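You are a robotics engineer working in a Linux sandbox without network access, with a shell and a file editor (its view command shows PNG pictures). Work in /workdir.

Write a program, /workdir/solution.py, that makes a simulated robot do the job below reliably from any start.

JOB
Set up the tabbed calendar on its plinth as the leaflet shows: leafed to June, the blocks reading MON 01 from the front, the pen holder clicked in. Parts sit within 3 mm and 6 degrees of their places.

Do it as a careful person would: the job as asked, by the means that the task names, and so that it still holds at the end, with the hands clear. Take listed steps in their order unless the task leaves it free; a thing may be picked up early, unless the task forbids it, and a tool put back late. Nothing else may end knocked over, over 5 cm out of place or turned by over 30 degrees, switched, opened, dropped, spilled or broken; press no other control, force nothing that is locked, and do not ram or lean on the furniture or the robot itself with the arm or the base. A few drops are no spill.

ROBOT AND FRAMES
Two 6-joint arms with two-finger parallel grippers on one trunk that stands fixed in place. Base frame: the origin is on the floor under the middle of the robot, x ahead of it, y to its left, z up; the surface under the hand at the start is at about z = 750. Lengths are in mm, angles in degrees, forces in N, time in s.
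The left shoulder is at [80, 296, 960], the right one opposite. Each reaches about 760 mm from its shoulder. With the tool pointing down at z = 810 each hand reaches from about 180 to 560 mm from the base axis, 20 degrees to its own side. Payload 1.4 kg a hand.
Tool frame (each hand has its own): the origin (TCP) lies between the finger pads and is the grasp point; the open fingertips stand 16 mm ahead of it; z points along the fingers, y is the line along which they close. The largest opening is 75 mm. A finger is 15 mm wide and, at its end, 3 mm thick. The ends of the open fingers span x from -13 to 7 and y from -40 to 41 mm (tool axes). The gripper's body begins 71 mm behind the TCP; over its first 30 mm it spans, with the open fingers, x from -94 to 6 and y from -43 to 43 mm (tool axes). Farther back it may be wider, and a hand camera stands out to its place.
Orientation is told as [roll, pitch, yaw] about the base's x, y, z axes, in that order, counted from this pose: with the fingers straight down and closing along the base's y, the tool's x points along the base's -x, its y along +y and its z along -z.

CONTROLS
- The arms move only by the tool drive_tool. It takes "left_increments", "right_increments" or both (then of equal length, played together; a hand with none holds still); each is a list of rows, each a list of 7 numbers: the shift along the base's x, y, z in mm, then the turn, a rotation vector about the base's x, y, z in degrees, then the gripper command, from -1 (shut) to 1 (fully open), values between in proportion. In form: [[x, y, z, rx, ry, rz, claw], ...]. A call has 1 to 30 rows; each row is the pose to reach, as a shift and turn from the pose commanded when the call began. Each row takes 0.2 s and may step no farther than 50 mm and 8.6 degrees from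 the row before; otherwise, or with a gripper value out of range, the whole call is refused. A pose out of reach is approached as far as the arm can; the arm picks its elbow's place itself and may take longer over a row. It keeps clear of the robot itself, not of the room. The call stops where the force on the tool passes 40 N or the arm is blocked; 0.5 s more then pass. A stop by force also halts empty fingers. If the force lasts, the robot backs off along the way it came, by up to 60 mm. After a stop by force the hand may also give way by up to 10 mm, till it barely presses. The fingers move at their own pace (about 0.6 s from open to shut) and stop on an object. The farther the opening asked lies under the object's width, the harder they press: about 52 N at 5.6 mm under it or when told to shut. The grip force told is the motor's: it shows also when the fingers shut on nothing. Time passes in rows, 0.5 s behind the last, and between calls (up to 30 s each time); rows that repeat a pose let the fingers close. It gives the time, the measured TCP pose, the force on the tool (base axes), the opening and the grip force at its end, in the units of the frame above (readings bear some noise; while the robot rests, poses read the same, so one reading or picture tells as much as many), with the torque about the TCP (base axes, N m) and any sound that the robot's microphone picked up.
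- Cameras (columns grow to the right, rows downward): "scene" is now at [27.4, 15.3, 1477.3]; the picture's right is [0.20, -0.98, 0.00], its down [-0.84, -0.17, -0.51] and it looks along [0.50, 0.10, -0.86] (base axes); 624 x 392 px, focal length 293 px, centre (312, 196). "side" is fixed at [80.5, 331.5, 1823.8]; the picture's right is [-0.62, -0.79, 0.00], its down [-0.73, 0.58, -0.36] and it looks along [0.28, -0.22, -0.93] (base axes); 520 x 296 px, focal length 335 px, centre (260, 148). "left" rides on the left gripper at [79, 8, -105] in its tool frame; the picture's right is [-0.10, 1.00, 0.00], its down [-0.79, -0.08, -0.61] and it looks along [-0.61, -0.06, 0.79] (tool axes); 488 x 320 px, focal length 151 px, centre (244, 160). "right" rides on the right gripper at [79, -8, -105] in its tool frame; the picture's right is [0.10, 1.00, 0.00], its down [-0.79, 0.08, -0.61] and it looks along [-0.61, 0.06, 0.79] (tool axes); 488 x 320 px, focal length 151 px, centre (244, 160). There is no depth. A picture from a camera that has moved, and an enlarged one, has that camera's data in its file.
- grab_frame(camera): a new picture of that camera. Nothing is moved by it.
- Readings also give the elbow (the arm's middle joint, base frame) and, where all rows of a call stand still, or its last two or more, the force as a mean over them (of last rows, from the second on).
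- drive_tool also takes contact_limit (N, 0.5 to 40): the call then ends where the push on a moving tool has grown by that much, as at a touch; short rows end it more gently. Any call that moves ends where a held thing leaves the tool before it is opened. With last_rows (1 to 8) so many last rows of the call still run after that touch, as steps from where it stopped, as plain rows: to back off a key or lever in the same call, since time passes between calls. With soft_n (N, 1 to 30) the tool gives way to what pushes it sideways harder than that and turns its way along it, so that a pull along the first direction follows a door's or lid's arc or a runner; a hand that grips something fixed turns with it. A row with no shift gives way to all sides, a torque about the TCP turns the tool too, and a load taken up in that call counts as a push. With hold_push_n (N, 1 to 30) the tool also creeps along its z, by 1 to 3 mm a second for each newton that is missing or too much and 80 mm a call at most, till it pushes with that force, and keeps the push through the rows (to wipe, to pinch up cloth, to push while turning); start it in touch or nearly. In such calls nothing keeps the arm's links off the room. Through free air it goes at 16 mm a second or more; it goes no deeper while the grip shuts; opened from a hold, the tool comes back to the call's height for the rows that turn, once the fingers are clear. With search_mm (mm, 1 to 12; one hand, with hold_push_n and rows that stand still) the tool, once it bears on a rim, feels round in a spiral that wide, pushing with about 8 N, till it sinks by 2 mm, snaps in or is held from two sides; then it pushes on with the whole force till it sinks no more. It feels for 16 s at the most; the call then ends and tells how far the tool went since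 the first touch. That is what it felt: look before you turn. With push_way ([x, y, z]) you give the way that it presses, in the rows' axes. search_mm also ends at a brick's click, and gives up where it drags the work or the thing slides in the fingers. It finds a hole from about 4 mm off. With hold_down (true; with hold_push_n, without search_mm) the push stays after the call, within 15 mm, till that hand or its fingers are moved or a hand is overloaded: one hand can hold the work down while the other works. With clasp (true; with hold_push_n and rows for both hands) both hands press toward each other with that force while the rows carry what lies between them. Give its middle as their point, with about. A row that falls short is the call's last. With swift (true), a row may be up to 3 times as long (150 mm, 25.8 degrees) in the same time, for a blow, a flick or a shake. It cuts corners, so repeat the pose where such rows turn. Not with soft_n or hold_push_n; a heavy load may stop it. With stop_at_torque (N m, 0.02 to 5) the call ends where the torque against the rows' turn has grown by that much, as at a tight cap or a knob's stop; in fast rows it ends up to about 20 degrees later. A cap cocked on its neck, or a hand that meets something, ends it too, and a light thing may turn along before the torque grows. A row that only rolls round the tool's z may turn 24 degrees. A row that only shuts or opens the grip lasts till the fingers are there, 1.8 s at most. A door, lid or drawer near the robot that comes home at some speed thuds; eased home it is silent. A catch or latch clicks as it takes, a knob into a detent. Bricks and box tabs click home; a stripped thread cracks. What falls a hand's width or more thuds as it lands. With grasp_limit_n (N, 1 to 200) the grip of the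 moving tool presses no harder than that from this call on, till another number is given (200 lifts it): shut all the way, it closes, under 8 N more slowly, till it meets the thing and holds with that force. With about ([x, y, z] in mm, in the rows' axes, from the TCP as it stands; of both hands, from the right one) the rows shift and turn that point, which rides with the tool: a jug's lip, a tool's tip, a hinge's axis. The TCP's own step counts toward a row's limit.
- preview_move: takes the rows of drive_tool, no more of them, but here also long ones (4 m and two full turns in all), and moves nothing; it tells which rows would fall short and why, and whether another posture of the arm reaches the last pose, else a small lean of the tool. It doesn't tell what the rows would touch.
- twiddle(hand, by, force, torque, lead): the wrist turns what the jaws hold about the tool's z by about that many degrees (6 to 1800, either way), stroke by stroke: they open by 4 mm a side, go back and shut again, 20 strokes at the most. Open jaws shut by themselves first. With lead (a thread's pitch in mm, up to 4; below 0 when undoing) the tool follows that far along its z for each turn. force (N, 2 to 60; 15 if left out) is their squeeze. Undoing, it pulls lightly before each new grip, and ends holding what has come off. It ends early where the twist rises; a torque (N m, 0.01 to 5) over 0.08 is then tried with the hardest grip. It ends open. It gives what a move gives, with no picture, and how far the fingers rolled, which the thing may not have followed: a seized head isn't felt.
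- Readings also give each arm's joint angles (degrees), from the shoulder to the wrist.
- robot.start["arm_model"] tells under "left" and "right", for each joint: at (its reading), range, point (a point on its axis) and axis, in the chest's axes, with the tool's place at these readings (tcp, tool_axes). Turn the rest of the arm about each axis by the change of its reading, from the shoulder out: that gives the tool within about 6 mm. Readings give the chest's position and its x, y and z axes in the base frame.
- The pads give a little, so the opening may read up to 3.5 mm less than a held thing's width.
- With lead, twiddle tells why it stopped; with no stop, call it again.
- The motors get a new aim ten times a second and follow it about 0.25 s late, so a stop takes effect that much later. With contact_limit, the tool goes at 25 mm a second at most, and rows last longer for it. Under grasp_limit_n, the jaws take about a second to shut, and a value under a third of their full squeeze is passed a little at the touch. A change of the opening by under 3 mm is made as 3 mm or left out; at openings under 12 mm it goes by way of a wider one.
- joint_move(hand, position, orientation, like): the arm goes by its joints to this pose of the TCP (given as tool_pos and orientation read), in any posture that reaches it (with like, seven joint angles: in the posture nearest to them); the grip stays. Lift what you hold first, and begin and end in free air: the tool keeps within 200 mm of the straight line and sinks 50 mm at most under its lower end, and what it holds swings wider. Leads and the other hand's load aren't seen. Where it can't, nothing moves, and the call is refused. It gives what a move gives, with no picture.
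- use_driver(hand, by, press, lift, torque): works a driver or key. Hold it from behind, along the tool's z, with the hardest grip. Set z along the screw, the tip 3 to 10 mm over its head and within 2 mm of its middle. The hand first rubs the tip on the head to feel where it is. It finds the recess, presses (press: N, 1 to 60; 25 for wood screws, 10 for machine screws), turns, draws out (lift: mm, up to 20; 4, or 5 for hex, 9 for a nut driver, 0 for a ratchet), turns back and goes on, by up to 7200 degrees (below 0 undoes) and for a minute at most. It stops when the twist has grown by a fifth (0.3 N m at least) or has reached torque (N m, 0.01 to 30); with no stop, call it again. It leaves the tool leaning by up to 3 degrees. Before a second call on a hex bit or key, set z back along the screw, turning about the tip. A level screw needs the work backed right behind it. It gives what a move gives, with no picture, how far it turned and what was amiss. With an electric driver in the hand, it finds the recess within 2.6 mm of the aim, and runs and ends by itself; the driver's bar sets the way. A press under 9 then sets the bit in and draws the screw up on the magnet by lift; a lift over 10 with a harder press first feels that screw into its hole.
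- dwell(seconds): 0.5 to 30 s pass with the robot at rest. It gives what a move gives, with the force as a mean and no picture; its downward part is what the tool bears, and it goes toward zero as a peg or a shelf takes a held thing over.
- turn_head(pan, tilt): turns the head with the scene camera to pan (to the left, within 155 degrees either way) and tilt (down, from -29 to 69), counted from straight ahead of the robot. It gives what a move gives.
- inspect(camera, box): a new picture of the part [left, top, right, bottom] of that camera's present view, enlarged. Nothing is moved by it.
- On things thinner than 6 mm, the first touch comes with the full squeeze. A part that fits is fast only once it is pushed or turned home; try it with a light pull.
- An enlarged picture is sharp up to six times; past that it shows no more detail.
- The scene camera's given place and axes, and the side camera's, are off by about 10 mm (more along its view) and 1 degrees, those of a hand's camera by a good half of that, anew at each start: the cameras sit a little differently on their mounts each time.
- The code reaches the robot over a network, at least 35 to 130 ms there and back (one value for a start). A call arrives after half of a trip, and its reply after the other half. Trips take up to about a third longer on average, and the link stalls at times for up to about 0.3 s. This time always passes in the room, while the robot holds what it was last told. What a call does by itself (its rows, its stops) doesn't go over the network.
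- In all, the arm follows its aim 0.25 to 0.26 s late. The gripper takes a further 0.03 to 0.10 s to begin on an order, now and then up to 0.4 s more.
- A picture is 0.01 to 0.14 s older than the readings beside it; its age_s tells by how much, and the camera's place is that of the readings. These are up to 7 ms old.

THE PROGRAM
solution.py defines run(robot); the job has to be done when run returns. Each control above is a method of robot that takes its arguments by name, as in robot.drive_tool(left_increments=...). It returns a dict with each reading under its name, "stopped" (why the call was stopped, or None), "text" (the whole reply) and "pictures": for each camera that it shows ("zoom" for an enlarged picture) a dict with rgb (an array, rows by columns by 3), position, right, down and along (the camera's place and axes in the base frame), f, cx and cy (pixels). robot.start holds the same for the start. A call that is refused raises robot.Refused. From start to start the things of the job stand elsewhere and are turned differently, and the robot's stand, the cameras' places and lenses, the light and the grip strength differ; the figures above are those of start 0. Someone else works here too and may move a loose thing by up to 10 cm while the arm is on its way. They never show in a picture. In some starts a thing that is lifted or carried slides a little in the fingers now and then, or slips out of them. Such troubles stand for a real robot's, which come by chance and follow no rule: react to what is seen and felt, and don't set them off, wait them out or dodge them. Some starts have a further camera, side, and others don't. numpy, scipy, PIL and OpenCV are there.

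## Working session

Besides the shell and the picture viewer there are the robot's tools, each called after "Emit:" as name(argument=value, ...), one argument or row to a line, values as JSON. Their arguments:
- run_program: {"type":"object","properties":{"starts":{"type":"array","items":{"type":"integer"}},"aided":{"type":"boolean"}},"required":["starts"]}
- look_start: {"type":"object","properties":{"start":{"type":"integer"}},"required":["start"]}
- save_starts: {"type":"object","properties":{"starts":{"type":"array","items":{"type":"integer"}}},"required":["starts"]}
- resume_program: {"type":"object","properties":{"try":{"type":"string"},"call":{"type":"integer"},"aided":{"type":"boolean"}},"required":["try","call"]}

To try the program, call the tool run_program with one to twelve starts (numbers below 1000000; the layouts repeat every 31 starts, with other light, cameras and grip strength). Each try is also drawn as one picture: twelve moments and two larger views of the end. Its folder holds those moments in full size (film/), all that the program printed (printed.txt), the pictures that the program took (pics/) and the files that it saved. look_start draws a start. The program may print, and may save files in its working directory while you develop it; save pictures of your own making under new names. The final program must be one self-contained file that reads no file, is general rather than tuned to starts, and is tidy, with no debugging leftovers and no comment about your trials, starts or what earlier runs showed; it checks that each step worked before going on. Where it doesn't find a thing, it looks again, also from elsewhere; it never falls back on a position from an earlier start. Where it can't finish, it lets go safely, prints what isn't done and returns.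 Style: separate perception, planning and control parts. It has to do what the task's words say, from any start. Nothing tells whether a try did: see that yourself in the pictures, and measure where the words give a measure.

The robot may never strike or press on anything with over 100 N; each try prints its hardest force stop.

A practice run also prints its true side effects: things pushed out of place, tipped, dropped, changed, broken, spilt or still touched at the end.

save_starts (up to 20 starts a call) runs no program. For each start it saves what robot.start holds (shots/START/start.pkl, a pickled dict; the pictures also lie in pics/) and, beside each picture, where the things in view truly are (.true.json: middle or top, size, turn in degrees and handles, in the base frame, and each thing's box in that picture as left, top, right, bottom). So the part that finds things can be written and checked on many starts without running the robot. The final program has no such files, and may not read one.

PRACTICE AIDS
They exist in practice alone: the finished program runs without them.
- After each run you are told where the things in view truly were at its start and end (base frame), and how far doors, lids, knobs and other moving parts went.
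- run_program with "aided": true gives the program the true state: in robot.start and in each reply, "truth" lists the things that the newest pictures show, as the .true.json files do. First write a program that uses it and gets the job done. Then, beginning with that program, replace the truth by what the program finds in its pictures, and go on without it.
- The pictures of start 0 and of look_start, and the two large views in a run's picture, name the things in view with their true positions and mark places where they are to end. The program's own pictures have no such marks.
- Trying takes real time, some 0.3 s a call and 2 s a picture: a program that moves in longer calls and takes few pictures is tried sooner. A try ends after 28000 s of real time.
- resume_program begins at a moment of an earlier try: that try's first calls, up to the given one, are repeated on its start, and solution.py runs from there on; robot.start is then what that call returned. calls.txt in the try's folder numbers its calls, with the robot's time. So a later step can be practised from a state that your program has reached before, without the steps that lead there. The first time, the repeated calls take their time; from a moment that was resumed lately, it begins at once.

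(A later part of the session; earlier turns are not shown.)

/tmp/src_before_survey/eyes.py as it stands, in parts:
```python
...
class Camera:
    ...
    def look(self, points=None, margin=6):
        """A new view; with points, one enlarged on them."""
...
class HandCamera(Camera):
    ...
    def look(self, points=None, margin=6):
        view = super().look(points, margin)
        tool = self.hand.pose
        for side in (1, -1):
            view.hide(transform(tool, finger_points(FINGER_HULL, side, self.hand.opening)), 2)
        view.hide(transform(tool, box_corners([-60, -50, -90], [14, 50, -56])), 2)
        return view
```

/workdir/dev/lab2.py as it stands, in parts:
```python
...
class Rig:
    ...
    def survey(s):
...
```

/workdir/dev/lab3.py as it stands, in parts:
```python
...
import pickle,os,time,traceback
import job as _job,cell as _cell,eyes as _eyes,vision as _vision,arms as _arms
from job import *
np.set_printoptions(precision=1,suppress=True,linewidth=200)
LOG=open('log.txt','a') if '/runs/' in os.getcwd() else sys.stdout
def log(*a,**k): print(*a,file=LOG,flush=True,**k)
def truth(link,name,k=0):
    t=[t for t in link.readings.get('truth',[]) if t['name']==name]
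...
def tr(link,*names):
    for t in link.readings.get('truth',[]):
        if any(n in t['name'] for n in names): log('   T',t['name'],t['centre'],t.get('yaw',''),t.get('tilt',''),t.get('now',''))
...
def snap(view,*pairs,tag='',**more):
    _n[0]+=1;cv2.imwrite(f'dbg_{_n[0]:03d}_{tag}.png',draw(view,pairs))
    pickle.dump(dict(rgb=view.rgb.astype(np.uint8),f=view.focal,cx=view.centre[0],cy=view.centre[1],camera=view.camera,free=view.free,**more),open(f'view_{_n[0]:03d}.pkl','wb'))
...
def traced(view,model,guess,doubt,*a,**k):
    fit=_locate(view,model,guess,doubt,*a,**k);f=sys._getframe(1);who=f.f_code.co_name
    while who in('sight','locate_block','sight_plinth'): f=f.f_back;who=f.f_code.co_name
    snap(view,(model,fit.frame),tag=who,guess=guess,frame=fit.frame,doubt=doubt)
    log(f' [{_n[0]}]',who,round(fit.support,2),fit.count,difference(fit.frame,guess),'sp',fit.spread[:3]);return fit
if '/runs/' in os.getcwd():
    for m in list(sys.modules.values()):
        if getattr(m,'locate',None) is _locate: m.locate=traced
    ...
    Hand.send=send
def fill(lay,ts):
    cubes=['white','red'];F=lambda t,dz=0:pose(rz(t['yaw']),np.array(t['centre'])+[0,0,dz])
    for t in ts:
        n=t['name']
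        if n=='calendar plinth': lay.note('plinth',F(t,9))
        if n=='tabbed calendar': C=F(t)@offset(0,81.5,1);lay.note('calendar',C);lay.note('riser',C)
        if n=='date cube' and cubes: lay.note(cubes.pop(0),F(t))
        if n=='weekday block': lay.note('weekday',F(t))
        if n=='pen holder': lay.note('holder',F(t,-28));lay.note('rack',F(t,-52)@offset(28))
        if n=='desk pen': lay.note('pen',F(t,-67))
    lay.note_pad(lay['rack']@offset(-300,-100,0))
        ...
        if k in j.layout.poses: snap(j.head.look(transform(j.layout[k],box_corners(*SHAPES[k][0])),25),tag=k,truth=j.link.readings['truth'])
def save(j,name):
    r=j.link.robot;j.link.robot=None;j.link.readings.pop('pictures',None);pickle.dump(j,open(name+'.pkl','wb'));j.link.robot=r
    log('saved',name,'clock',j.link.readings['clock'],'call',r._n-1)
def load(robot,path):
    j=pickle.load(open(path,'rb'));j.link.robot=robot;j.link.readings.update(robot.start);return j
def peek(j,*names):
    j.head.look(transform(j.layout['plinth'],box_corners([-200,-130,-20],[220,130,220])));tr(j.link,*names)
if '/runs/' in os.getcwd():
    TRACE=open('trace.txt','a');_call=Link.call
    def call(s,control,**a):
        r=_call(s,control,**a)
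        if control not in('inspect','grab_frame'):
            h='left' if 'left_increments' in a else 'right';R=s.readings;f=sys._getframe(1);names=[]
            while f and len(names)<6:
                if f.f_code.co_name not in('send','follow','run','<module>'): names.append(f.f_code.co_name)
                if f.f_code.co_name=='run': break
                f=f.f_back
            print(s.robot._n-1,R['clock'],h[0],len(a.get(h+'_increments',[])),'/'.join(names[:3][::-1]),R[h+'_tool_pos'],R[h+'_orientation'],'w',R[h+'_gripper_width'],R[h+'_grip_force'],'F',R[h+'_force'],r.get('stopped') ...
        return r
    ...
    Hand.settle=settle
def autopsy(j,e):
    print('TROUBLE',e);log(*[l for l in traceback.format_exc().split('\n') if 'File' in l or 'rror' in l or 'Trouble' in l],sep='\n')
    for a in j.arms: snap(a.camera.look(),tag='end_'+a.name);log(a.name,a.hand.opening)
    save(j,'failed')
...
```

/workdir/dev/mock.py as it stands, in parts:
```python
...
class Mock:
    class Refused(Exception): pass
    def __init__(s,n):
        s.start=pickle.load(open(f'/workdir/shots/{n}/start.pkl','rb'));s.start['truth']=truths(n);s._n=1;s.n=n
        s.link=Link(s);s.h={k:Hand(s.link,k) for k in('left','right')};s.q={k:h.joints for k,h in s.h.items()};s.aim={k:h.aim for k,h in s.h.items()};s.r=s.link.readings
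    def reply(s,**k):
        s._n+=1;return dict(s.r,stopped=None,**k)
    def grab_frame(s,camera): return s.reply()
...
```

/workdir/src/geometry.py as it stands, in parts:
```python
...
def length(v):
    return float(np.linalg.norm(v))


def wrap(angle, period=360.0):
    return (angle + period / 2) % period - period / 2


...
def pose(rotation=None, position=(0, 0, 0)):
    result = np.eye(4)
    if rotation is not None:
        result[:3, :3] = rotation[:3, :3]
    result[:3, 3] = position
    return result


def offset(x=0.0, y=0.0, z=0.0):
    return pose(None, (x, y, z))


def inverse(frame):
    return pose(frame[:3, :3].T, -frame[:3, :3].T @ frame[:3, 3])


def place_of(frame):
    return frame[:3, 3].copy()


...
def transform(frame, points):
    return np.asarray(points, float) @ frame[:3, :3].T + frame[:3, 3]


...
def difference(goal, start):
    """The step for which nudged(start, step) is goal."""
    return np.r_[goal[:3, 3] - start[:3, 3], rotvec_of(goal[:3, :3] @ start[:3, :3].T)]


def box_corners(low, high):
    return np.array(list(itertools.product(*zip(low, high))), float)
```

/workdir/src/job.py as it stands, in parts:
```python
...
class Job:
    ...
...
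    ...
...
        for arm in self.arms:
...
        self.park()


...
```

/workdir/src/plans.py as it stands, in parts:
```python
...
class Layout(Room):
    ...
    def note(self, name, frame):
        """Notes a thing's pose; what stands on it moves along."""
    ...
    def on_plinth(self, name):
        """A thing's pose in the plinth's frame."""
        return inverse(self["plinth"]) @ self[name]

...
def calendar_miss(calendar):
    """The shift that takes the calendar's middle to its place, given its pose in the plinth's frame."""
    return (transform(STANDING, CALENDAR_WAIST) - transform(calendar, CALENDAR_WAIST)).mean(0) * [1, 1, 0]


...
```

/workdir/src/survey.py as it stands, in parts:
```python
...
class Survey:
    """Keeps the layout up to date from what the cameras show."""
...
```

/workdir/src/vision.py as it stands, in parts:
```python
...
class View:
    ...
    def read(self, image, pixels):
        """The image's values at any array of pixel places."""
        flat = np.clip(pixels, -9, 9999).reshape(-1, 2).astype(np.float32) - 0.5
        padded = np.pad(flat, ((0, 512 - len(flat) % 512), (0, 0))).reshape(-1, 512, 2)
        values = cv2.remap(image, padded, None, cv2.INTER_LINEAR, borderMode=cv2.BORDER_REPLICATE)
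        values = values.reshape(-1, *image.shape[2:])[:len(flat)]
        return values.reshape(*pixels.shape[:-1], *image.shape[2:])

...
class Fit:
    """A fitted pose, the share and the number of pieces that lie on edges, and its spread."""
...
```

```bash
            self.layout.note(name, seen)
            return False
        goal = twisted(seen, move.twist) @ grip
        arm.close_in(goal, shifted(goal, 0.55 * up), within=1.5)
        hand.open_to(0, grasp_limit_n=200)
        hand.glide(shifted(goal, up), pace=0.3)
        need(arm.holds(opening_for(name, grip) - 1), f"the fingers missed the {TITLES[name]}")
        self.layout.note_taken(name)
        arm.carry(balls_of(name, grip, 10))
        seen = arm.camera.measure_grip(EDGES[name], grip)
        self.grip = grip if seen is None else seen
        return True

    def bring(self, move, height):
        """Brings the held part to rest this high over its place. Gives the hand's pose for that place."""
        arm, hand, name = move.arm, move.arm.hand, move.name
        base = self.layout[move.base]
        above = shifted(base @ move.end @ self.grip, hover_for(name) * Z)
        need(arm.go(above, pace=0.7), f"there is no way for the {TITLES[name]}")
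        hand.settle(above, within=np.full(6, 2.0), tries=2)
        need(arm.carries, f"the {TITLES[name]} slipped from the fingers")
        grip = arm.camera.measure_grip(EDGES[name], self.grip)
        need(grip is not None, f"the {TITLES[name]} is not to be seen in the hand")
        self.grip, foot = grip, place_of(inverse(grip))
        if move.base == "plinth":
            base = self.survey.sight_plinth_past(arm.camera, name, hand.pose @ inverse(grip), base, (4, 4, 1.5, 0.7, 0.7, 1.2))
            need(base is not None, "the plinth is not where it was")
            hand.glide(shifted(base @ move.end @ grip, (height + 4) * Z), pace=0.25)
            hand.settle(shifted(base @ move.end @ grip, (height + 4) * Z), foot, tries=4)
            nearer = self.survey.sight_plinth_past(arm.camera, name, hand.pose @ inverse(grip), base, (1, 1, 0.5, 0.3, 0.3, 0.4))
            base = base if nearer is None else nearer
        hand.glide(shifted(base @ move.end @ grip, height * Z), pace=0.25)
        hand.settle(shifted(base @ move.end @ grip, height * Z), foot)
        return base @ move.end @ grip

    def press_home(self, hand, goal):
        """Presses the holder down harder and harder till it clicks."""
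        self.link.sounds = ""
        for force in range(4, 33, 4):
            if "snap" in self.link.sounds or not hand.press(goal, -force * Z):
                break
        self.clicked = "snap" in self.link.sounds
        if not self.clicked and difference(hand.pose, goal)[2] > 6:
            hand.relax()
            hand.glide(shifted(goal, 30 * Z), pace=0.3)
            raise Trouble("the pen holder did not go into its hole")

    def leave(self, move):
        arm, hand = move.arm, move.arm.hand
        hand.relax()
        hand.open_to(opening_for(move.name, move.grip, LEAVING_SPARE if move.name in BLOCK_SIZES else 20))
        arm.load = arm.load[:0]
        hand.glide(shifted(hand.pose, hover_for(move.name) * Z), pace=0.3)
        self.layout.note(move.name, self.layout[move.base] @ move.end)

    # ---- the whole ----

    def achieve(self, is_done, attempt, tries):
        """Makes attempts till a look shows that the step is done. Tells whether it is."""
        for remaining in range(tries, -1, -1):
            try:
                self.park()
                if is_done():
                    return True
                if remaining:
                    attempt()
            except Trouble as trouble:
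                print(f"Trouble: {trouble}.")
                for arm in self.arms:
                    arm.back_off()
        return False

    def do(self):
        """Takes the steps in their order, then goes over them once more. Gives what is not done."""
        for arm in self.arms:
            arm.hand.swing(arm.rest)
        steps = {"finding the things": (self.is_ready, self.get_ready, 3),
                 "standing the calendar in the grooves": (self.calendar_stands, self.stand_calendar, 6),
                 "leafing to June": (self.shows_june, self.turn_leaf, 11),
                 "centring the calendar": (self.calendar_is_centred, self.nudge_calendar, 7),
                 **{f"seating the {TITLES[name]}": (partial(self.is_seated, name), partial(self.seat, name), 7) for name in SEATS}}
        titles = list(steps)
        for k, title in enumerate(titles):
            if k == 1:
                self.achieve(self.plinth_faces_front, self.turn_plinth, 4)
            if not self.achieve(*steps[title]) and (k < 3 or any(arm.carries for arm in self.arms)):
                return titles[k:]
        return [title for title in titles[2:] if not self.achieve(*steps[title][:2], 2)]

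    def withdraw(self):
        """Puts down what the hands still carry, and takes them clear."""
        for arm in self.arms:
            if arm.carries:
                arm.put_down(transform(self.layout["pad"], [[x, y, 0] for x in range(-300, 400, 50) for y in (-100, -40)]))
        self.park()


def run(robot):
    job = Job(robot)
    undone = job.do()
    job.withdraw()
    print("Not done: " + "; ".join(undone) + "." if undone else "The calendar is set up.")
E
python3 - <<'E'
def sub(p,*pairs):
    s=open(p).read()
    for a,b in pairs:
        assert s.count(a)==1,(p,a,s.count(a));s=s.replace(a,b)
    open(p,'w').write(s)
sub('/workdir/src/geometry.py',('import itertools\n','import itertools\nfrom functools import partial\n'))
sub('/workdir/src/plans.py',('''def tip_at(''','''def tent_balls(grip):
    """The same for the calendar with its back board swung out."""
    return np.r_[balls_of("calendar", grip), moved_balls(inverse(grip) @ BACK_BOARD, surface_balls(*BACK_BOARD_BOX, 20))]


def tip_at('''),('''def off_seat(name, frame):
    """By how many mm and degrees a part, given in the plinth's frame, misses its seat."""
    turned = length(rotvec_of(frame)) if name in BLOCK_SIZES else tilt_of(frame)
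    return length(place_of(frame) - place_of(SEATS[name])), turned
''','''def sits_in_seat(name, frame):
    """Whether a part, given in the plinth's frame, is where it belongs. The pen leans as it will."""
    turned = length(rotvec_of(frame)) if name in BLOCK_SIZES else tilt_of(frame)
    return length(place_of(frame) - place_of(SEATS[name])) < (3.5 if name == "pen" else 2.6) and turned < (7 if name == "pen" else 4.5)
'''))
sub('/workdir/src/cell.py',('''        self.calibrated = True
''',''))
E
cat > build.py <<'E'
"""Joins src/*.py into final.py."""
import re
order=['geometry','vision','parts','eyes','survey','room','plans','arms','cell','job']
out=open('/workdir/src/header.txt').read()
for m in order:
    s=re.sub(r'^from (%s) import \*\n'%'|'.join(order),'',open(f'/workdir/src/{m}.py').read())
    imports=re.search(r'^import itertools.*?import Rotation\n\n',s,re.S|re.M)
    if imports: out+=imports[0].rstrip()+'\n';s=s.replace(imports[0],'')
    out+='\n\n'+s.strip()+'\n'
open('/workdir/final.py','w').write(out);print(len(out.splitlines()),'lines')
E
cat > src/header.txt <<'E'
"""Sets up the tabbed desk calendar: stands it on its plinth, leafs it to June, sets the blocks to MON 01,
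clicks the pen holder in and puts the pen into it.

Perception fits edge models of the parts to the pictures. Planning picks grips and free routes.
Control moves the soft arms exactly, and repeats each step till a look shows that it is done.
"""
E
python3 build.py && python3 -c "import final" && python3 -m pyflakes final.py 2>&1 | head
```

```text
2360 lines
python3.13: No module named pyflakes
```

```bash
cd /workdir && python3 - <<'E'
import re
p='/workdir/dev/lab3.py';s=open(p).read()
s=s[:s.index('def fill(')]+s[s.index('def save('):]
s=s.replace("while who in('sight','locate_block','sight_plinth'):","while who in('sight','locate_block'):")
s=s.replace("    snap(view,(model,fit.frame),tag=who,","    if 'name' in f.f_locals: who+='_'+str(f.f_locals['name'])\n    snap(view,(model,fit.frame),tag=who,")
s=s.replace("*[f'{k}:{r[k]}' for k in r if k not in s.robot.start and k not in('stopped','text','pictures','truth')]","r.get('heard',''),*[f'{k}:{r[k]}' for k in r if k not in s.robot.start and k not in('stopped','text','pictures','truth','heard') and 'allow' not in k and 'mean' not in k]")
s=s.replace("def peek(j,*names):\n    j.head.look(transform(j.layout['plinth'],box_corners([-200,-130,-20],[220,130,220])));tr(j.link,*names)\n","")
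s=s.replace("[R[h+","[R[h+")
s=s[:s.index('def autopsy')]+s[s.index("if '/runs/' in os.getcwd():\n    JL"):]
s+='''
TRUE={'tabbed calendar':(-17.6,11.3,82.8),'weekday block':place_of(SEATS['weekday']),'pen holder':place_of(SEATS['holder'])+[0,0,28],'desk pen':place_of(SEATS['pen'])+[0,0,67]}
def true_state(j):
    T=j.link.readings.get('truth',[]);p=[t for t in T if t['name']=='calendar plinth'];out=[]
    if not p: return ''
    P=pose(rz(p[0]['yaw']),np.array(p[0]['centre'])+[0,0,9])
    for t in T:
        if t['name'] in TRUE or t['name']=='date cube':
            c=transform(inverse(P),t['centre']);d=min((c-g for g in([TRUE[t['name']]] if t['name'] in TRUE else[place_of(SEATS[k]) for k in('white','red')])),key=length)
            if length(d)<40: out.append(f"{t['name'].split()[-1][:4]}{d} {wrap(t['yaw']-p[0]['yaw']):.0f}/{t.get('tilt',0):.0f}")
    return ' '.join(out)
if '/runs/' in os.getcwd():
    _ach=Job.achieve;_k=[0]
    def nm(f): return f.__name__ if hasattr(f,'__name__') else f.func.__name__+'_'+f.args[0]
    def ach(j,is_done,attempt,tries):
        def w(f,check):
            def g():
                try: r=f()
                except Trouble as e:
                    log('## TROUBLE',nm(f),e,'call',j.link.robot._n-1,'t',j.link.readings['clock'],[round(a.hand.opening,1) for a in j.arms])
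                    for a in j.arms:
                        if not a.parked: snap(a.camera.look(),tag='trouble_'+a.name)
                    snap(j.survey.head.look(),tag='trouble_head',truth=j.link.readings.get('truth'));raise
                k=f.args[0] if hasattr(f,'args') else 'calendar' if 'plinth'==j.layout.bases.get('calendar') else None
                m=difference(j.layout.on_plinth(k),SEATS.get(k,STANDING)) if check and k else ''
                if check and k=='calendar': m=f"{-calendar_miss(j.layout.on_plinth(k))} m{j.survey.month}"
                log('##',nm(f),r,m,'call',j.link.robot._n-1,'t',j.link.readings['clock'],true_state(j) if check else '')
                if check and not getattr(j.link.robot,'mock',0): _k[0]+=1;save(j,f'state_{j.link.robot._n-1}')
                return r
            return g
        return _ach(j,w(is_done,1),w(attempt,0),tries)
    Job.achieve=ach
def resume(robot,path):
    j=load(robot,path);undone=j.do();j.withdraw();print(undone);return j
'''
s=s.replace("    log('saved',name,'clock',j.link.readings['clock'],'call',r._n-1)\n","")
open(p,'w').write(s)
p='/workdir/dev/mock.py';s=open(p).read()
s=s.replace('''import job
job.tab_shows=lambda view,prints,frame,month: month>=getattr(job,'MONTH',0)
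_tl=Job.turn_leaf
def tl(s,m): _tl(s,m);job.MONTH=m+1
Job.turn_leaf=tl
''','''import job,survey,offroom
survey.tab_shows=lambda view,prints,frame,month: month>=getattr(job,'MONTH',0)
survey.locate_block=lambda view,name,guess,*a:(vision.Fit(guess,1.0,100,None),1)
_tl=Job.turn_leaf
def turn_leaf(s):
    _tl(s);job.MONTH+=1
    if job.MONTH==5: s.layout.note('calendar',s.layout['plinth']@offset(*[(-3,0),(3,0),(0,-3)][s.link.robot.n%3])@STANDING)
Job.turn_leaf=turn_leaf
_nu=Job.nudge_calendar
def nudge_calendar(s): _nu(s);s.layout.note('calendar',s.layout['plinth']@STANDING)
Job.nudge_calendar=nudge_calendar
def find_pad(s):
    offroom.fill(s.layout,s.head.link.robot.start['truth'])
    for k in SEATS:
        if k not in s.layout.poses: s.layout.note(k,s.layout['pad']@offset(330,178,10))
        s.layout.note(k,s.layout[k])
    return True
Survey.find_pad=find_pad
Survey.find=lambda s,n,c:True
''').replace("    class Refused(Exception): pass\n","    class Refused(Exception): pass\n    mock=1\n").replace("dict(s.r,stopped=None,**k)","dict(s.r,stopped=None,heard='snap',**k)")
open(p,'w').write(s)
p='/workdir/dev/offroom.py';s=open(p).read()
s=s.replace("lay.note('calendar',C);lay.note('riser',C)","lay.note('calendar',C)")
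open(p,'w').write(s)
E
cat > solution.py <<'E'
import sys; sys.path.insert(0,'/workdir/dev')
from lab3 import *
E
cp solution.py dev/driver_full.py; (time ./py dev/mock.py 0) 2>&1 | tail -5; grep '##' /tmp/runs/mock/log.txt | cut -c1-110 | head -50
```

```text
TypeError: unsupported operand type(s) for -: 'list' and 'int'

real	0m0.544s
user	0m0.652s
sys	0m0.063s
## is_ready False  call 2 t 3.4 
```

```bash
cd /workdir; ls; wc -l src/*.py; cat dev/mock.py; cat solution.py
```

```text
build.py
dbg
dev
final.py
mont.py
pics
py
runs
shots
show
solution.py
src
start0
   289 src/arms.py
   108 src/cell.py
   105 src/eyes.py
   116 src/geometry.py
   381 src/job.py
   244 src/parts.py
   315 src/plans.py
   185 src/room.py
   200 src/survey.py
   401 src/vision.py
  2344 total
"""./py dev/mock.py START... : dry run of solution.py on a kinematic robot; every fit returns its guess."""
import sys,os,pickle,runpy,json,time
os.makedirs('/tmp/runs/mock',exist_ok=True);os.chdir('/tmp/runs/mock')
for f in os.listdir('.'): os.remove(f)
sys.path[:0]=['/workdir/src','/workdir/dev']
import vision
vision.locate=lambda view,model,guess,*a,**k: vision.Fit(guess,1.0,100,vision.np.zeros(6))
from lab3 import *
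import lab3
from offroom import truths
lab3.snap=lambda *a,**k:None
import job,survey,offroom
survey.tab_shows=lambda view,prints,frame,month: month>=getattr(job,'MONTH',0)
survey.locate_block=lambda view,name,guess,*a:(vision.Fit(guess,1.0,100,None),1)
_tl=Job.turn_leaf
def turn_leaf(s):
    _tl(s);job.MONTH+=1
    if job.MONTH==5: s.layout.note('calendar',s.layout['plinth']@offset(*[(-3,0),(3,0),(0,-3)][s.link.robot.n%3])@STANDING)
Job.turn_leaf=turn_leaf
_nu=Job.nudge_calendar
def nudge_calendar(s): _nu(s);s.layout.note('calendar',s.layout['plinth']@STANDING)
Job.nudge_calendar=nudge_calendar
def find_pad(s):
    offroom.fill(s.layout,s.head.link.robot.start['truth'])
    for k in SEATS:
        if k not in s.layout.poses: s.layout.note(k,s.layout['pad']@offset(330,178,10))
        s.layout.note(k,s.layout[k])
    return True
Survey.find_pad=find_pad
Survey.find=lambda s,n,c:True
Arm.holds=lambda *a,**k:True
class Mock:
    class Refused(Exception): pass
    mock=1
    def __init__(s,n):
        s.start=pickle.load(open(f'/workdir/shots/{n}/start.pkl','rb'));s.start['truth']=truths(n);s._n=1;s.n=n
        s.link=Link(s);s.h={k:Hand(s.link,k) for k in('left','right')};s.q={k:h.joints for k,h in s.h.items()};s.aim={k:h.aim for k,h in s.h.items()};s.r=s.link.readings
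    def reply(s,**k):
        s._n+=1;return dict(s.r,stopped=None,heard='snap',**k)
    def grab_frame(s,camera): return s.reply()
    def inspect(s,camera,box): return s.reply(pictures={'zoom':s.start['pictures'][camera]})
    def turn_head(s,pan,tilt): return s.reply()
    def dwell(s,seconds): return s.reply()
    def drive_tool(s,**a):
        for k,h in s.h.items():
            rows=a.get(k+'_increments')
            if rows:
                json.dumps(a);R=np.array(rows);D=np.diff(np.r_[np.zeros((1,7)),R],axis=0)
                assert len(R)<=30 and np.linalg.norm(D[:,:3],axis=1).max()<=50 and abs(R[:,6]).max()<=1
                for row in R:
                    g=nudged(s.aim[k],row);q,_=h.chain.solve(g,s.q[k]);s.q[k]=np.clip(s.q[k],q-h.DEAD_BAND,q+h.DEAD_BAND)
                s.aim[k]=g;T=h.chain.forward(s.q[k]);s.r[k+'_tool_pos']=T[:3,3];s.r[k+'_orientation']=Rotation.from_matrix(T[:3,:3]@TOOL_DOWN).as_euler('xyz',degrees=True)
                s.r[k+'_joint angles']=np.insert(s.q[k],2,0);s.r[k+'_gripper_width']=(R[-1,6]+1)*37.5;s.r['clock']=round(s.r['clock']+.2*len(R)+.6,1)
        return s.reply()
lab3.MOCK=True
for n in sys.argv[1:]:
    job.MONTH=0;t=time.time();m=Mock(int(n));runpy.run_path('/workdir/solution.py')['run'](m);print('mock',n,'clock',m.r['clock'],'calls',m._n,f'cpu {time.time()-t:.0f}')
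import sys; sys.path.insert(0,'/workdir/dev')
from lab3 import *
```

```bash
cd /workdir; cat src/geometry.py src/vision.py
```

```text
# ======================================================================
# Geometry: poses are 4 x 4 matrices, lengths are mm, angles are degrees
# ======================================================================
import itertools
from functools import partial

import cv2
import numpy as np
from scipy.spatial.distance import cdist
from scipy.spatial.transform import Rotation

X, Y, Z = np.eye(3)
TOOL_DOWN = np.diag([-1.0, 1.0, -1.0])


def unit(v):
    v = np.asarray(v, float)
    return v / np.maximum(np.linalg.norm(v, axis=-1, keepdims=True), 1e-12)


def length(v):
    return float(np.linalg.norm(v))


def wrap(angle, period=360.0):
    return (angle + period / 2) % period - period / 2


def turn(rotvec):
    return Rotation.from_rotvec(np.radians(rotvec)).as_matrix()


def rx(angle):
    return turn(angle * X)


def ry(angle):
    return turn(angle * Y)


def rz(angle):
    return turn(angle * Z)


def rotvec_of(rotation):
    return np.degrees(Rotation.from_matrix(rotation[:3, :3]).as_rotvec())


def angle_between(a, b):
    return float(np.degrees(np.arccos(np.clip(unit(a) @ unit(b), -1, 1))))


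def nearest_rotation(matrix):
    u, _, v = np.linalg.svd(matrix)
    return u @ v


def axes_from(z, y):
    """The rotation with this z axis whose y axis lies nearest to y."""
    z = unit(z)
    y = unit(y - z * (z @ y))
    return np.column_stack([np.cross(y, z), y, z])


def pose(rotation=None, position=(0, 0, 0)):
    result = np.eye(4)
    if rotation is not None:
        result[:3, :3] = rotation[:3, :3]
    result[:3, 3] = position
    return result


def offset(x=0.0, y=0.0, z=0.0):
    return pose(None, (x, y, z))


def inverse(frame):
    return pose(frame[:3, :3].T, -frame[:3, :3].T @ frame[:3, 3])


def place_of(frame):
    return frame[:3, 3].copy()


def yaw_of(frame):
    return float(np.degrees(np.arctan2(frame[1, 0], frame[0, 0])))


def tilt_of(frame):
    return angle_between(frame[:3, 2], Z)


def transform(frame, points):
    return np.asarray(points, float) @ frame[:3, :3].T + frame[:3, 3]


def shifted(frame, shift):
    return pose(frame, frame[:3, 3] + shift)


def turned_about(frame, rotation, centre):
    return pose(rotation @ frame[:3, :3], centre + rotation @ (frame[:3, 3] - centre))


def nudged(frame, step):
    """The frame after a shift and a turn about its own origin, both in the outer axes."""
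    return pose(turn(step[3:6]) @ frame[:3, :3], frame[:3, 3] + step[:3])


def difference(goal, start):
    """The step for which nudged(start, step) is goal."""
    return np.r_[goal[:3, 3] - start[:3, 3], rotvec_of(goal[:3, :3] @ start[:3, :3].T)]


def box_corners(low, high):
    return np.array(list(itertools.product(*zip(low, high))), float)
from geometry import *
# ======================================================================
# Perception, general part: pictures, and fitting models of parts to them
# ======================================================================
PLAIN = np.zeros(3)
LIGHTER = np.ones(3) / np.sqrt(3)
DARKER = -LIGHTER


class View:
    """A picture together with the camera that took it."""

    def __init__(self, picture, camera):
        self.rgb = np.asarray(picture["rgb"], np.float32)[..., :3]
        self.size = np.array(self.rgb.shape[1::-1])
        self.focal = picture["f"]
        self.centre = np.array([picture["cx"], picture["cy"]])
        self.camera = camera
        self.smooth = cv2.GaussianBlur(self.rgb, (0, 0), 0.7)
        self.free = np.ones(self.rgb.shape[:2], np.uint8)

    @property
    def eye(self):
        return self.camera[:3, 3]

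    def project(self, points):
        local = (np.asarray(points, float) - self.eye) @ self.camera[:3, :3]
        return local[..., :2] / np.maximum(local[..., 2:], 1.0) * self.focal + self.centre

    def rays(self, pixels):
        flat = (np.asarray(pixels, float) - self.centre) / self.focal
        return np.concatenate([flat, np.ones_like(flat[..., :1])], -1) @ self.camera[:3, :3].T

    def on_level(self, pixels, height):
        rays = self.rays(pixels)
        return self.eye + rays * (height - self.eye[2]) / np.minimum(rays[..., 2:], -1e-3)

    def scale_at(self, point):
        """Pixels per mm at this point."""
        return self.focal / max((point - self.eye) @ self.camera[:3, 2], 20.0)

    def read(self, image, pixels):
        """The image's values at any array of pixel places."""
        flat = np.clip(pixels, -9, 9999).reshape(-1, 2).astype(np.float32) - 0.5
        padded = np.pad(flat, ((0, 512 - len(flat) % 512), (0, 0))).reshape(-1, 512, 2)
        values = cv2.remap(image, padded, None, cv2.INTER_LINEAR, borderMode=cv2.BORDER_REPLICATE)
        values = values.reshape(-1, *image.shape[2:])[:len(flat)]
        return values.reshape(*pixels.shape[:-1], *image.shape[2:])

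    def colours(self, points):
        return self.read(self.smooth, self.project(points))

    def shows(self, pixels, border=2):
        inside = ((pixels > border) & (pixels < self.size - border)).all(-1)
        return inside & (self.read(self.free, pixels) > 0)

    def hide(self, points, margin=3):
        """Marks the outline of a convex body as blocking the view."""
        hull = cv2.convexHull(np.clip(self.project(points), -9999, 9999).astype(np.int32))
        cv2.fillConvexPoly(self.free, hull, 0)
        cv2.polylines(self.free, [hull], True, 0, 2 * int(margin) + 1)


class Edges:
    """The edges of a part, in its own frame, cut into short straight pieces.

    A piece shows while the camera lies ahead of both of its two facings. It is looked for as
    a rise of its tint (a colour mix) in the direction of its side, or as any change of colour
    if its tint is PLAIN.
    """

    def __init__(self, piece=10.0):
        self.piece = piece
        self.table = np.zeros((0, 6, 3))
        self.prints = None

    @property
    def ends(self):
        return self.table[:, :2]

    def line(self, a, b, facings, side, tint, trim=0.8):
        a, b = np.array(a, float), np.array(b, float)
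        along = unit(b - a)
        count = max(1, round(length(b - a) / self.piece + 0.01))
        knots = np.linspace(a + trim * along, b - trim * along, count + 1)
        rest = np.tile(np.array([*unit(facings), side, tint], float), (count, 1, 1))
        self.table = np.r_[self.table, np.concatenate([knots[:-1, None], knots[1:, None], rest], 1)]
        return self

    def rim(self, points, normal, inward, tint, trim=0.8):
        """The border of a flat face with this normal."""
            self.line(a, b, (normal, normal), inward, tint, trim)
        return self

    def box(self, low, high, tint, crease=PLAIN):
        """A box, whose outline has this tint; crease is that of a side as against the top."""
        bounds = np.array([low, high], float)
        for axis in range(3):
            i, j = sorted({0, 1, 2} - {axis})
            for side_i, side_j in itertools.product((0, 1), repeat=2):
                ends = bounds.copy()
                ends[:, i], ends[:, j] = bounds[side_i, i], bounds[side_j, j]
                first, second = np.eye(3)[[i, j]] * [[2 * side_i - 1], [2 * side_j - 1]]
                self.line(*ends, (first, -second), -second, tint)
                self.line(*ends, (-first, second), -first, tint)
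                self.line(*ends, (first, second), -second, crease if j == 2 else PLAIN)
        return self

    def ring(self, height, radius, tint, facing=Z, side=-X, count=16):
        """A circle round the z axis; facing and side are given where it crosses the x axis."""
        half = radius * np.tan(np.pi / count)
        for k in range(count):
            rotation = rz(360 * k / count)
            a, b = (rotation @ [radius * np.cos(np.pi / count) ** 0.3, y, height] for y in (-half, half))
            self.line(a, b, [rotation @ facing] * 2, rotation @ side, tint, trim=0)
        return self

    def tube(self, low, high, radius, tint):
        """The outline of a cylinder round the z axis."""
        for angle, way in itertools.product(range(0, 360, 15), (12, -12)):
            a, b = (rz(angle) @ [radius, 0, z] for z in (low, high))
            self.line(a, b, (rz(angle + way) @ X, -rz(angle - way) @ X), -rz(angle) @ X, tint)
        return self

    def add(self, other, frame):
        table = other.table.copy()
        table[:, :5] = table[:, :5] @ frame[:3, :3].T
        table[:, :2] += frame[:3, 3]
        self.table = np.r_[self.table, table]
        return self

    def above(self, frame, height):
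        """The pieces that lie above this height when the part has this pose."""
        edges = Edges(self.piece)
        edges.table = self.table[transform(frame, self.ends.mean(1))[:, 2] > height]
        return edges

    def seen_from(self, eye):
        """The ends, sides and tints of the pieces that show from this place."""
        facing = (self.table[:, 2:4] * unit(eye - self.ends.mean(1))[:, None]).sum(-1)
        shown = self.table[facing.min(1) > 0.02]
        return shown[:, :2], shown[:, 4], shown[:, 5]


def edge_pieces(view, model, frame):
    """Where the model's visible pieces lie: ends in space and in the picture, normals, tints."""
    ends, sides, tints = model.seen_from(transform(inverse(frame), view.eye))
    ends, sides = transform(frame, ends), sides @ frame[:3, :3].T
    pixels = view.project(ends)
    along = pixels[:, 1] - pixels[:, 0]
    normals = unit(along[:, ::-1] * [1, -1])
    toward = view.project(ends.mean(1) + sides) - view.project(ends.mean(1))
    normals *= np.where((normals * toward).sum(-1) < 0, -1, 1)[:, None]
    keep = view.shows(pixels).all(1) & (np.linalg.norm(along, axis=-1) > 1.5)
    return ends[keep], pixels[keep], normals[keep], tints[keep]


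def edge_strength(rise, level, tints):
    """How much like the wanted edge each colour step is, for its brightness."""
    tinted = np.abs(tints).sum(-1) > 0
    strength = np.where(tinted, np.maximum((rise * tints).sum(-1), 0), np.linalg.norm(rise, axis=-1))
    return strength, strength / (level + 25)


def find_edges(view, model, frame, reach):
    """For each visible piece, the edge found within reach (mm) to its sides.

    Gives the pieces' middles, the pixels found, the edges' normals and their clearness (0 to 1).
    """
    ends, pixels, normals, tints = edge_pieces(view, model, frame)
    middles = ends.mean(1)
    if not len(ends):
        return middles, pixels[:, 0], normals, np.zeros(0)
    depth = np.maximum((middles - view.eye) @ view.camera[:3, 2], 20)
    span = np.clip(reach * view.focal / depth, 2.0, 70.0)
    steps = np.arange(-int(span.max()) - 3, int(span.max()) + 3.1, 0.5)
    share = np.linspace(0.08, 0.92, 6)[None, :, None]
    base = pixels[:, :1] * (1 - share) + pixels[:, 1:] * share
    probes = base[:, :, None] + steps[:, None] * normals[:, None, None]
    profile = view.read(view.smooth, probes).mean(1)
    rise = profile[:, 4:] - profile[:, :-4]
    steps = steps[2:-2]
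    strength, contrast = edge_strength(rise, profile[:, 2:-2].mean(-1), tints[:, None])
    peaks = np.zeros_like(strength, bool)
    peaks[:, 1:-1] = (strength[:, 1:-1] >= strength[:, :-2]) & (strength[:, 1:-1] > strength[:, 2:])
    peaks &= (np.abs(steps) <= span[:, None]) & view.shows(probes[:, 2, 2:-2])
    clear = contrast / (contrast + 0.15) * peaks
    best = np.clip((clear * np.exp(-0.7 * (steps / span[:, None]) ** 2)).argmax(1), 1, len(steps) - 2)
    rows = np.arange(len(best))
    before, at, after = (strength[rows, best + k] for k in (-1, 0, 1))
    fraction = np.clip(0.5 * (after - before) / np.maximum(2 * at - before - after, 1e-6), -0.5, 0.5)
    found = view.project(middles) + (steps[best] + 0.5 * fraction)[:, None] * normals
    return middles, found, normals, np.clip((clear[rows, best] - 0.15) / 0.4, 0, 1)


def flat_pictures(view, squares, half):
    """The squares (frames, z outward) as seen from straight above, a pixel to a mm."""
    grid = np.arange(-half - 0.25, half + 0.3, 0.5)
    flat = np.stack(np.meshgrid(grid, grid), -1)
    points = np.einsum("nij,yxj->nyxi", squares[:, :3, :2], flat) + squares[:, None, None, :3, 3]
    fine = view.colours(points)
    return [cv2.GaussianBlur(cv2.resize(each, None, fx=0.5, fy=0.5, interpolation=cv2.INTER_AREA), (0, 0), 0.6)
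            for each in fine]


def peak_of(scores):
    """The place of the highest score, counted from the middle, or None if it lies on the border."""
    row, column = np.unravel_index(scores.argmax(), scores.shape)
    if not (0 < row < len(scores) - 1 and 0 < column < len(scores) - 1):
        return None
    lines = np.array([scores[row, column - 1:column + 2], scores[row - 1:row + 2, column]])
    fraction = 0.5 * (lines @ [-1, 0, 1]) / np.maximum(lines @ [-1, 2, -1], 1e-6)
    return np.array([column, row]) + fraction - (len(scores) - 1) / 2


class Prints:
    """Small pictures of what is printed on a part, each with its square's frame in the part's frame."""

    HALF = 9

    def __init__(self, squares, patterns):
        self.squares, self.patterns = np.array(squares), patterns

    def __getitem__(self, span):
        return Prints(self.squares[span], self.patterns[span])

    def matches(self, view, frame, reach):
        """For each square in view: its number, the pixel where it was found, its likeness, and how squarely it shows."""
        squares = frame @ self.squares
        corners = np.array([transform(square, box_corners([-self.HALF, -self.HALF, 0], [self.HALF, self.HALF, 0]))
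                            for square in squares])
        facing = (unit(view.eye - squares[:, :3, 3]) * squares[:, :3, 2]).sum(-1)
        shown = np.flatnonzero((facing > 0.1) & view.shows(view.project(corners)).all(1))
        for k, picture in zip(shown, flat_pictures(view, squares[shown], self.HALF + int(reach) + 2)):
            scores = cv2.matchTemplate(picture, self.patterns[k], cv2.TM_CCOEFF_NORMED)
            peak = peak_of(scores)
            place = transform(squares[k], [0, 0, 0] if peak is None else [*peak, 0])
            yield k, view.project(place), 0.0 if peak is None else float(scores.max()), facing[k]


def find_prints(view, prints, frame, reach):
    """As find_edges, with each square as two edges: one across the picture, one down it."""
    found = list(prints.matches(view, frame, reach)) * 2
    middles = transform(frame, prints.squares[[each[0] for each in found], :3, 3])
    likeness = np.array([each[2] for each in found])
    return (middles, np.array([each[1] for each in found]).reshape(-1, 2),
            np.repeat(np.eye(2), len(found) // 2, 0), np.clip((likeness - 0.45) / 0.3, 0, 1))


class Fit:
    """A fitted pose, the share and the number of pieces that lie on edges, and its spread."""

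    def __init__(self, frame, support, count, spread):
        self.frame, self.support, self.count, self.spread = frame, support, count, spread


def fit_pose(sources, guess, doubt, reaches, start):
    """Moves a part from its guessed pose onto what is found of it. A source is a view and a model.

    doubt tells how far the guess may be off: three shifts and three turns, in the outer axes.
    """
    prior = np.diag(1 / np.square(np.asarray(doubt, float)))
    frame = start
    normal, support, count = prior, 0.0, 0
    for reach in reaches:
        found = [(find_prints if isinstance(model, Prints) else find_edges)(view, model, frame, reach)
                 for view, model in sources]
        local = [transform(inverse(frame), each[0]) for each in found]
        for _ in range(4):
            normal, pull, near = prior.copy(), prior @ difference(guess, frame), []
            for (view, _), points, (_, pixels, normals, clear) in zip(sources, local, found):
                points = transform(frame, points)
                depth = np.maximum((points - view.eye) @ view.camera[:3, 2], 20)
                at = view.project(points)
                lean = -((at - view.centre) * normals).sum(-1, keepdims=True) / view.focal
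                slope = np.c_[normals, lean] @ view.camera[:3, :3].T * (view.focal / depth)[:, None]
                slope = np.c_[slope, np.radians(np.cross(points - frame[:3, 3], slope))]
                miss = ((pixels - at) * normals).sum(-1)
                noise = np.hypot(0.5, 0.15 * view.focal / depth)
                width = np.maximum(noise, 0.3 * reach * view.focal / depth)
                weight = clear / (1 + (miss / width) ** 2) ** 2 / noise ** 2
                normal += slope.T @ (slope * weight[:, None])
                pull += slope.T @ (miss * weight)
                near.append((np.abs(miss) < 1.6 * noise) * np.minimum(2 * clear, 1))
            frame = nudged(frame, np.linalg.solve(normal, pull))
        near = np.concatenate(near)
        support, count = (float(near.mean()) if len(near) else 0.0), int(near.sum())
    return Fit(frame, support, count, np.sqrt(np.diag(np.linalg.inv(normal))))


def rank_poses(view, model, frames, blur):
    """A score for each of many similar poses: how well the model's edges lie on edges there."""
    frames = np.asarray(frames)
    ends, sides, tints = model.seen_from(transform(inverse(frames[0]), view.eye))
    if not len(ends):
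        return np.zeros(len(frames))
    sigma = float(np.clip(blur * view.scale_at(transform(frames[0], ends.mean((0, 1)))), 0.7, 25))
    image = cv2.GaussianBlur(view.rgb, (0, 0), sigma)
    middles = ends.mean(1)
    points = np.concatenate([middles, middles + unit(ends[:, 1] - ends[:, 0]), middles + sides])
    pixels = view.project(points @ frames[:, :3, :3].transpose(0, 2, 1) + frames[:, None, :3, 3])
    centres, ahead, aside = np.split(pixels, 3, axis=1)
    normals = unit((ahead - centres)[..., ::-1] * [1, -1])
    normals *= np.sign((normals * (aside - centres)).sum(-1, keepdims=True))
    inner, outer = (view.read(image, centres + side * 1.3 * sigma * normals) for side in (1, -1))
    _, contrast = edge_strength(inner - outer, (inner + outer).mean(-1) / 2, tints)
    return np.where(view.shows(centres), contrast / (contrast + 0.2), 0.15).mean(1)


def search_pose(view, model, guess, doubt, size, seed):
    """Narrows a cloud of poses round the guess down on those that suit the picture best."""
    chance = np.random.default_rng(seed)
    doubt = np.asarray(doubt, float)
    mean, spread = np.zeros(6), np.eye(6)
    lever = np.repeat([1.0, np.radians(size)], 3) * doubt
    for _ in range(8):
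        draws = chance.multivariate_normal(mean, spread, 300)
        draws[0] = mean
        frames = np.tile(guess, (len(draws), 1, 1))
        frames[:, :3, :3] = turn(draws[:, 3:] * doubt[3:]) @ guess[:3, :3]
        frames[:, :3, 3] += draws[:, :3] * doubt[:3]
        across = np.linalg.eigvalsh(spread * np.outer(lever, lever))[-2]
        blur = np.clip(0.4 * np.sqrt(across), 0.02 * size, 0.08 * size + 1)
        scores = rank_poses(view, model, frames, blur) - 0.001 * (draws ** 2).sum(1)
        best = draws[np.argsort(-scores)[:20]]
        mean, spread = best[:10].mean(0), 0.85 * np.cov(best.T) + 0.15 * spread
    return nudged(guess, mean * doubt)


def sweep_poses(view, model, guess, reach, yaws):
    """For each of these turns about the vertical, the best pose within reach (mm) of the guess; the best first."""
    steps = np.linspace(-reach, reach, 11)
    ranked = []
    for yaw in yaws:
        frames = [pose(rz(yaw) @ guess[:3, :3], place_of(guess) + [x, y, 0]) for x in steps for y in steps]
        scores = rank_poses(view, model, frames, 0.11 * reach)
        ranked.append((scores.max(), frames[scores.argmax()]))
    return [frame for _, frame in sorted(ranked, key=lambda each: -each[0])]


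def locate(view, model, guess, doubt, enough=0.7):
    """The model's pose in one picture; searches widely if the nearest fit is not good enough."""
    def worth(fit):
        return fit.count * fit.support - 0.5 * np.square(difference(fit.frame, guess) / doubt).sum()

    def refined(start):
        if model.prints is None:
            return max((fit_pose([(view, model)], guess, doubt, reaches, start) for reaches in ((4, 2.5, 1.5, 1), (1.5, 1.5, 1))), key=worth)
        start = fit_pose([(view, model.prints)], guess, doubt, (18, 12, 6, 3), start).frame
        return fit_pose([(view, model), (view, model.prints)], guess, doubt, (2, 1.5, 1), start)

    best = refined(guess)
    for seed in range(4):
        if best.support >= enough + 0.1 * (seed == 0):
            break
        best = max(best, refined(search_pose(view, model, guess, doubt, length(model.ends.std((0, 1))), seed)), key=worth)
    return best


def tones_of(colours, white):
    """Redness, blueness and brightness, as logarithms and as against this white."""
    logs = np.log((colours + 1) / white)
    return np.stack([logs[..., 0] - logs[..., 1], logs[..., 2] - logs[..., 1], logs.mean(-1)], -1)


class Patch:
    """A level rectangle of one tone by which a thing can be told, in the thing's frame."""

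    STEP, PRINT = 3.0, 7
    GRID = np.stack(np.meshgrid(np.arange(120, 820, STEP), np.arange(-700, 800, STEP), [0], indexing="ij"), -1)[:, :, 0]

    def __init__(self, middle, size, tone, leeway):
        self.middle, self.size, self.tone, self.leeway = (np.array(each, float) for each in (middle, size, tone, leeway))

    def likeness(self, view, points, white):
        misfit = (tones_of(view.colours(points), white) - self.tone) / self.leeway
        likeness = np.float32(np.exp(-0.5 * np.square(misfit).sum(-1)) * view.shows(view.project(points)))
        return cv2.morphologyEx(likeness, cv2.MORPH_CLOSE, np.ones((self.PRINT, self.PRINT)))

    def kernel(self, yaw):
        """Weights that add up the patch and take off a band round it."""
        steps = np.arange(-(half := int(length(self.size) / 2 / self.STEP) + 6), half + 1) * self.STEP
        local = np.stack(np.meshgrid(steps, steps, indexing="ij"), -1) @ rz(yaw)[:2, :2]
        beyond = (np.abs(local) - self.size / 2).max(-1)
        inner, band = beyond < 0, (beyond > 2) & (beyond < 14)
        return np.float32(inner / inner.sum() - 0.7 * band / band.sum())

    def spots(self, view, height, white, count, allowed=lambda points: True):
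        """The likeliest poses of the patch, to half a turn, if its thing stands at this height where it is allowed."""
        points = self.GRID + (height + self.middle[2]) * Z
        likeness = self.likeness(view, points, white)
        yaws = np.arange(0, 180, np.clip(900 / self.size[0], 3, 30))
        scores = np.array([cv2.filter2D(likeness, -1, self.kernel(yaw), borderType=cv2.BORDER_CONSTANT) for yaw in yaws])
        best = scores.max(0) * allowed(points)
        for _ in range(count):
            at = np.unravel_index(best.argmax(), best.shape)
            if best[at] < 0.04:
                return
            yield pose(rz(yaws[scores[:, at[0], at[1]].argmax()]), points[at])
            best[np.linalg.norm(points - points[at], axis=-1) < max(0.8 * self.size[1], 24)] = 0
```

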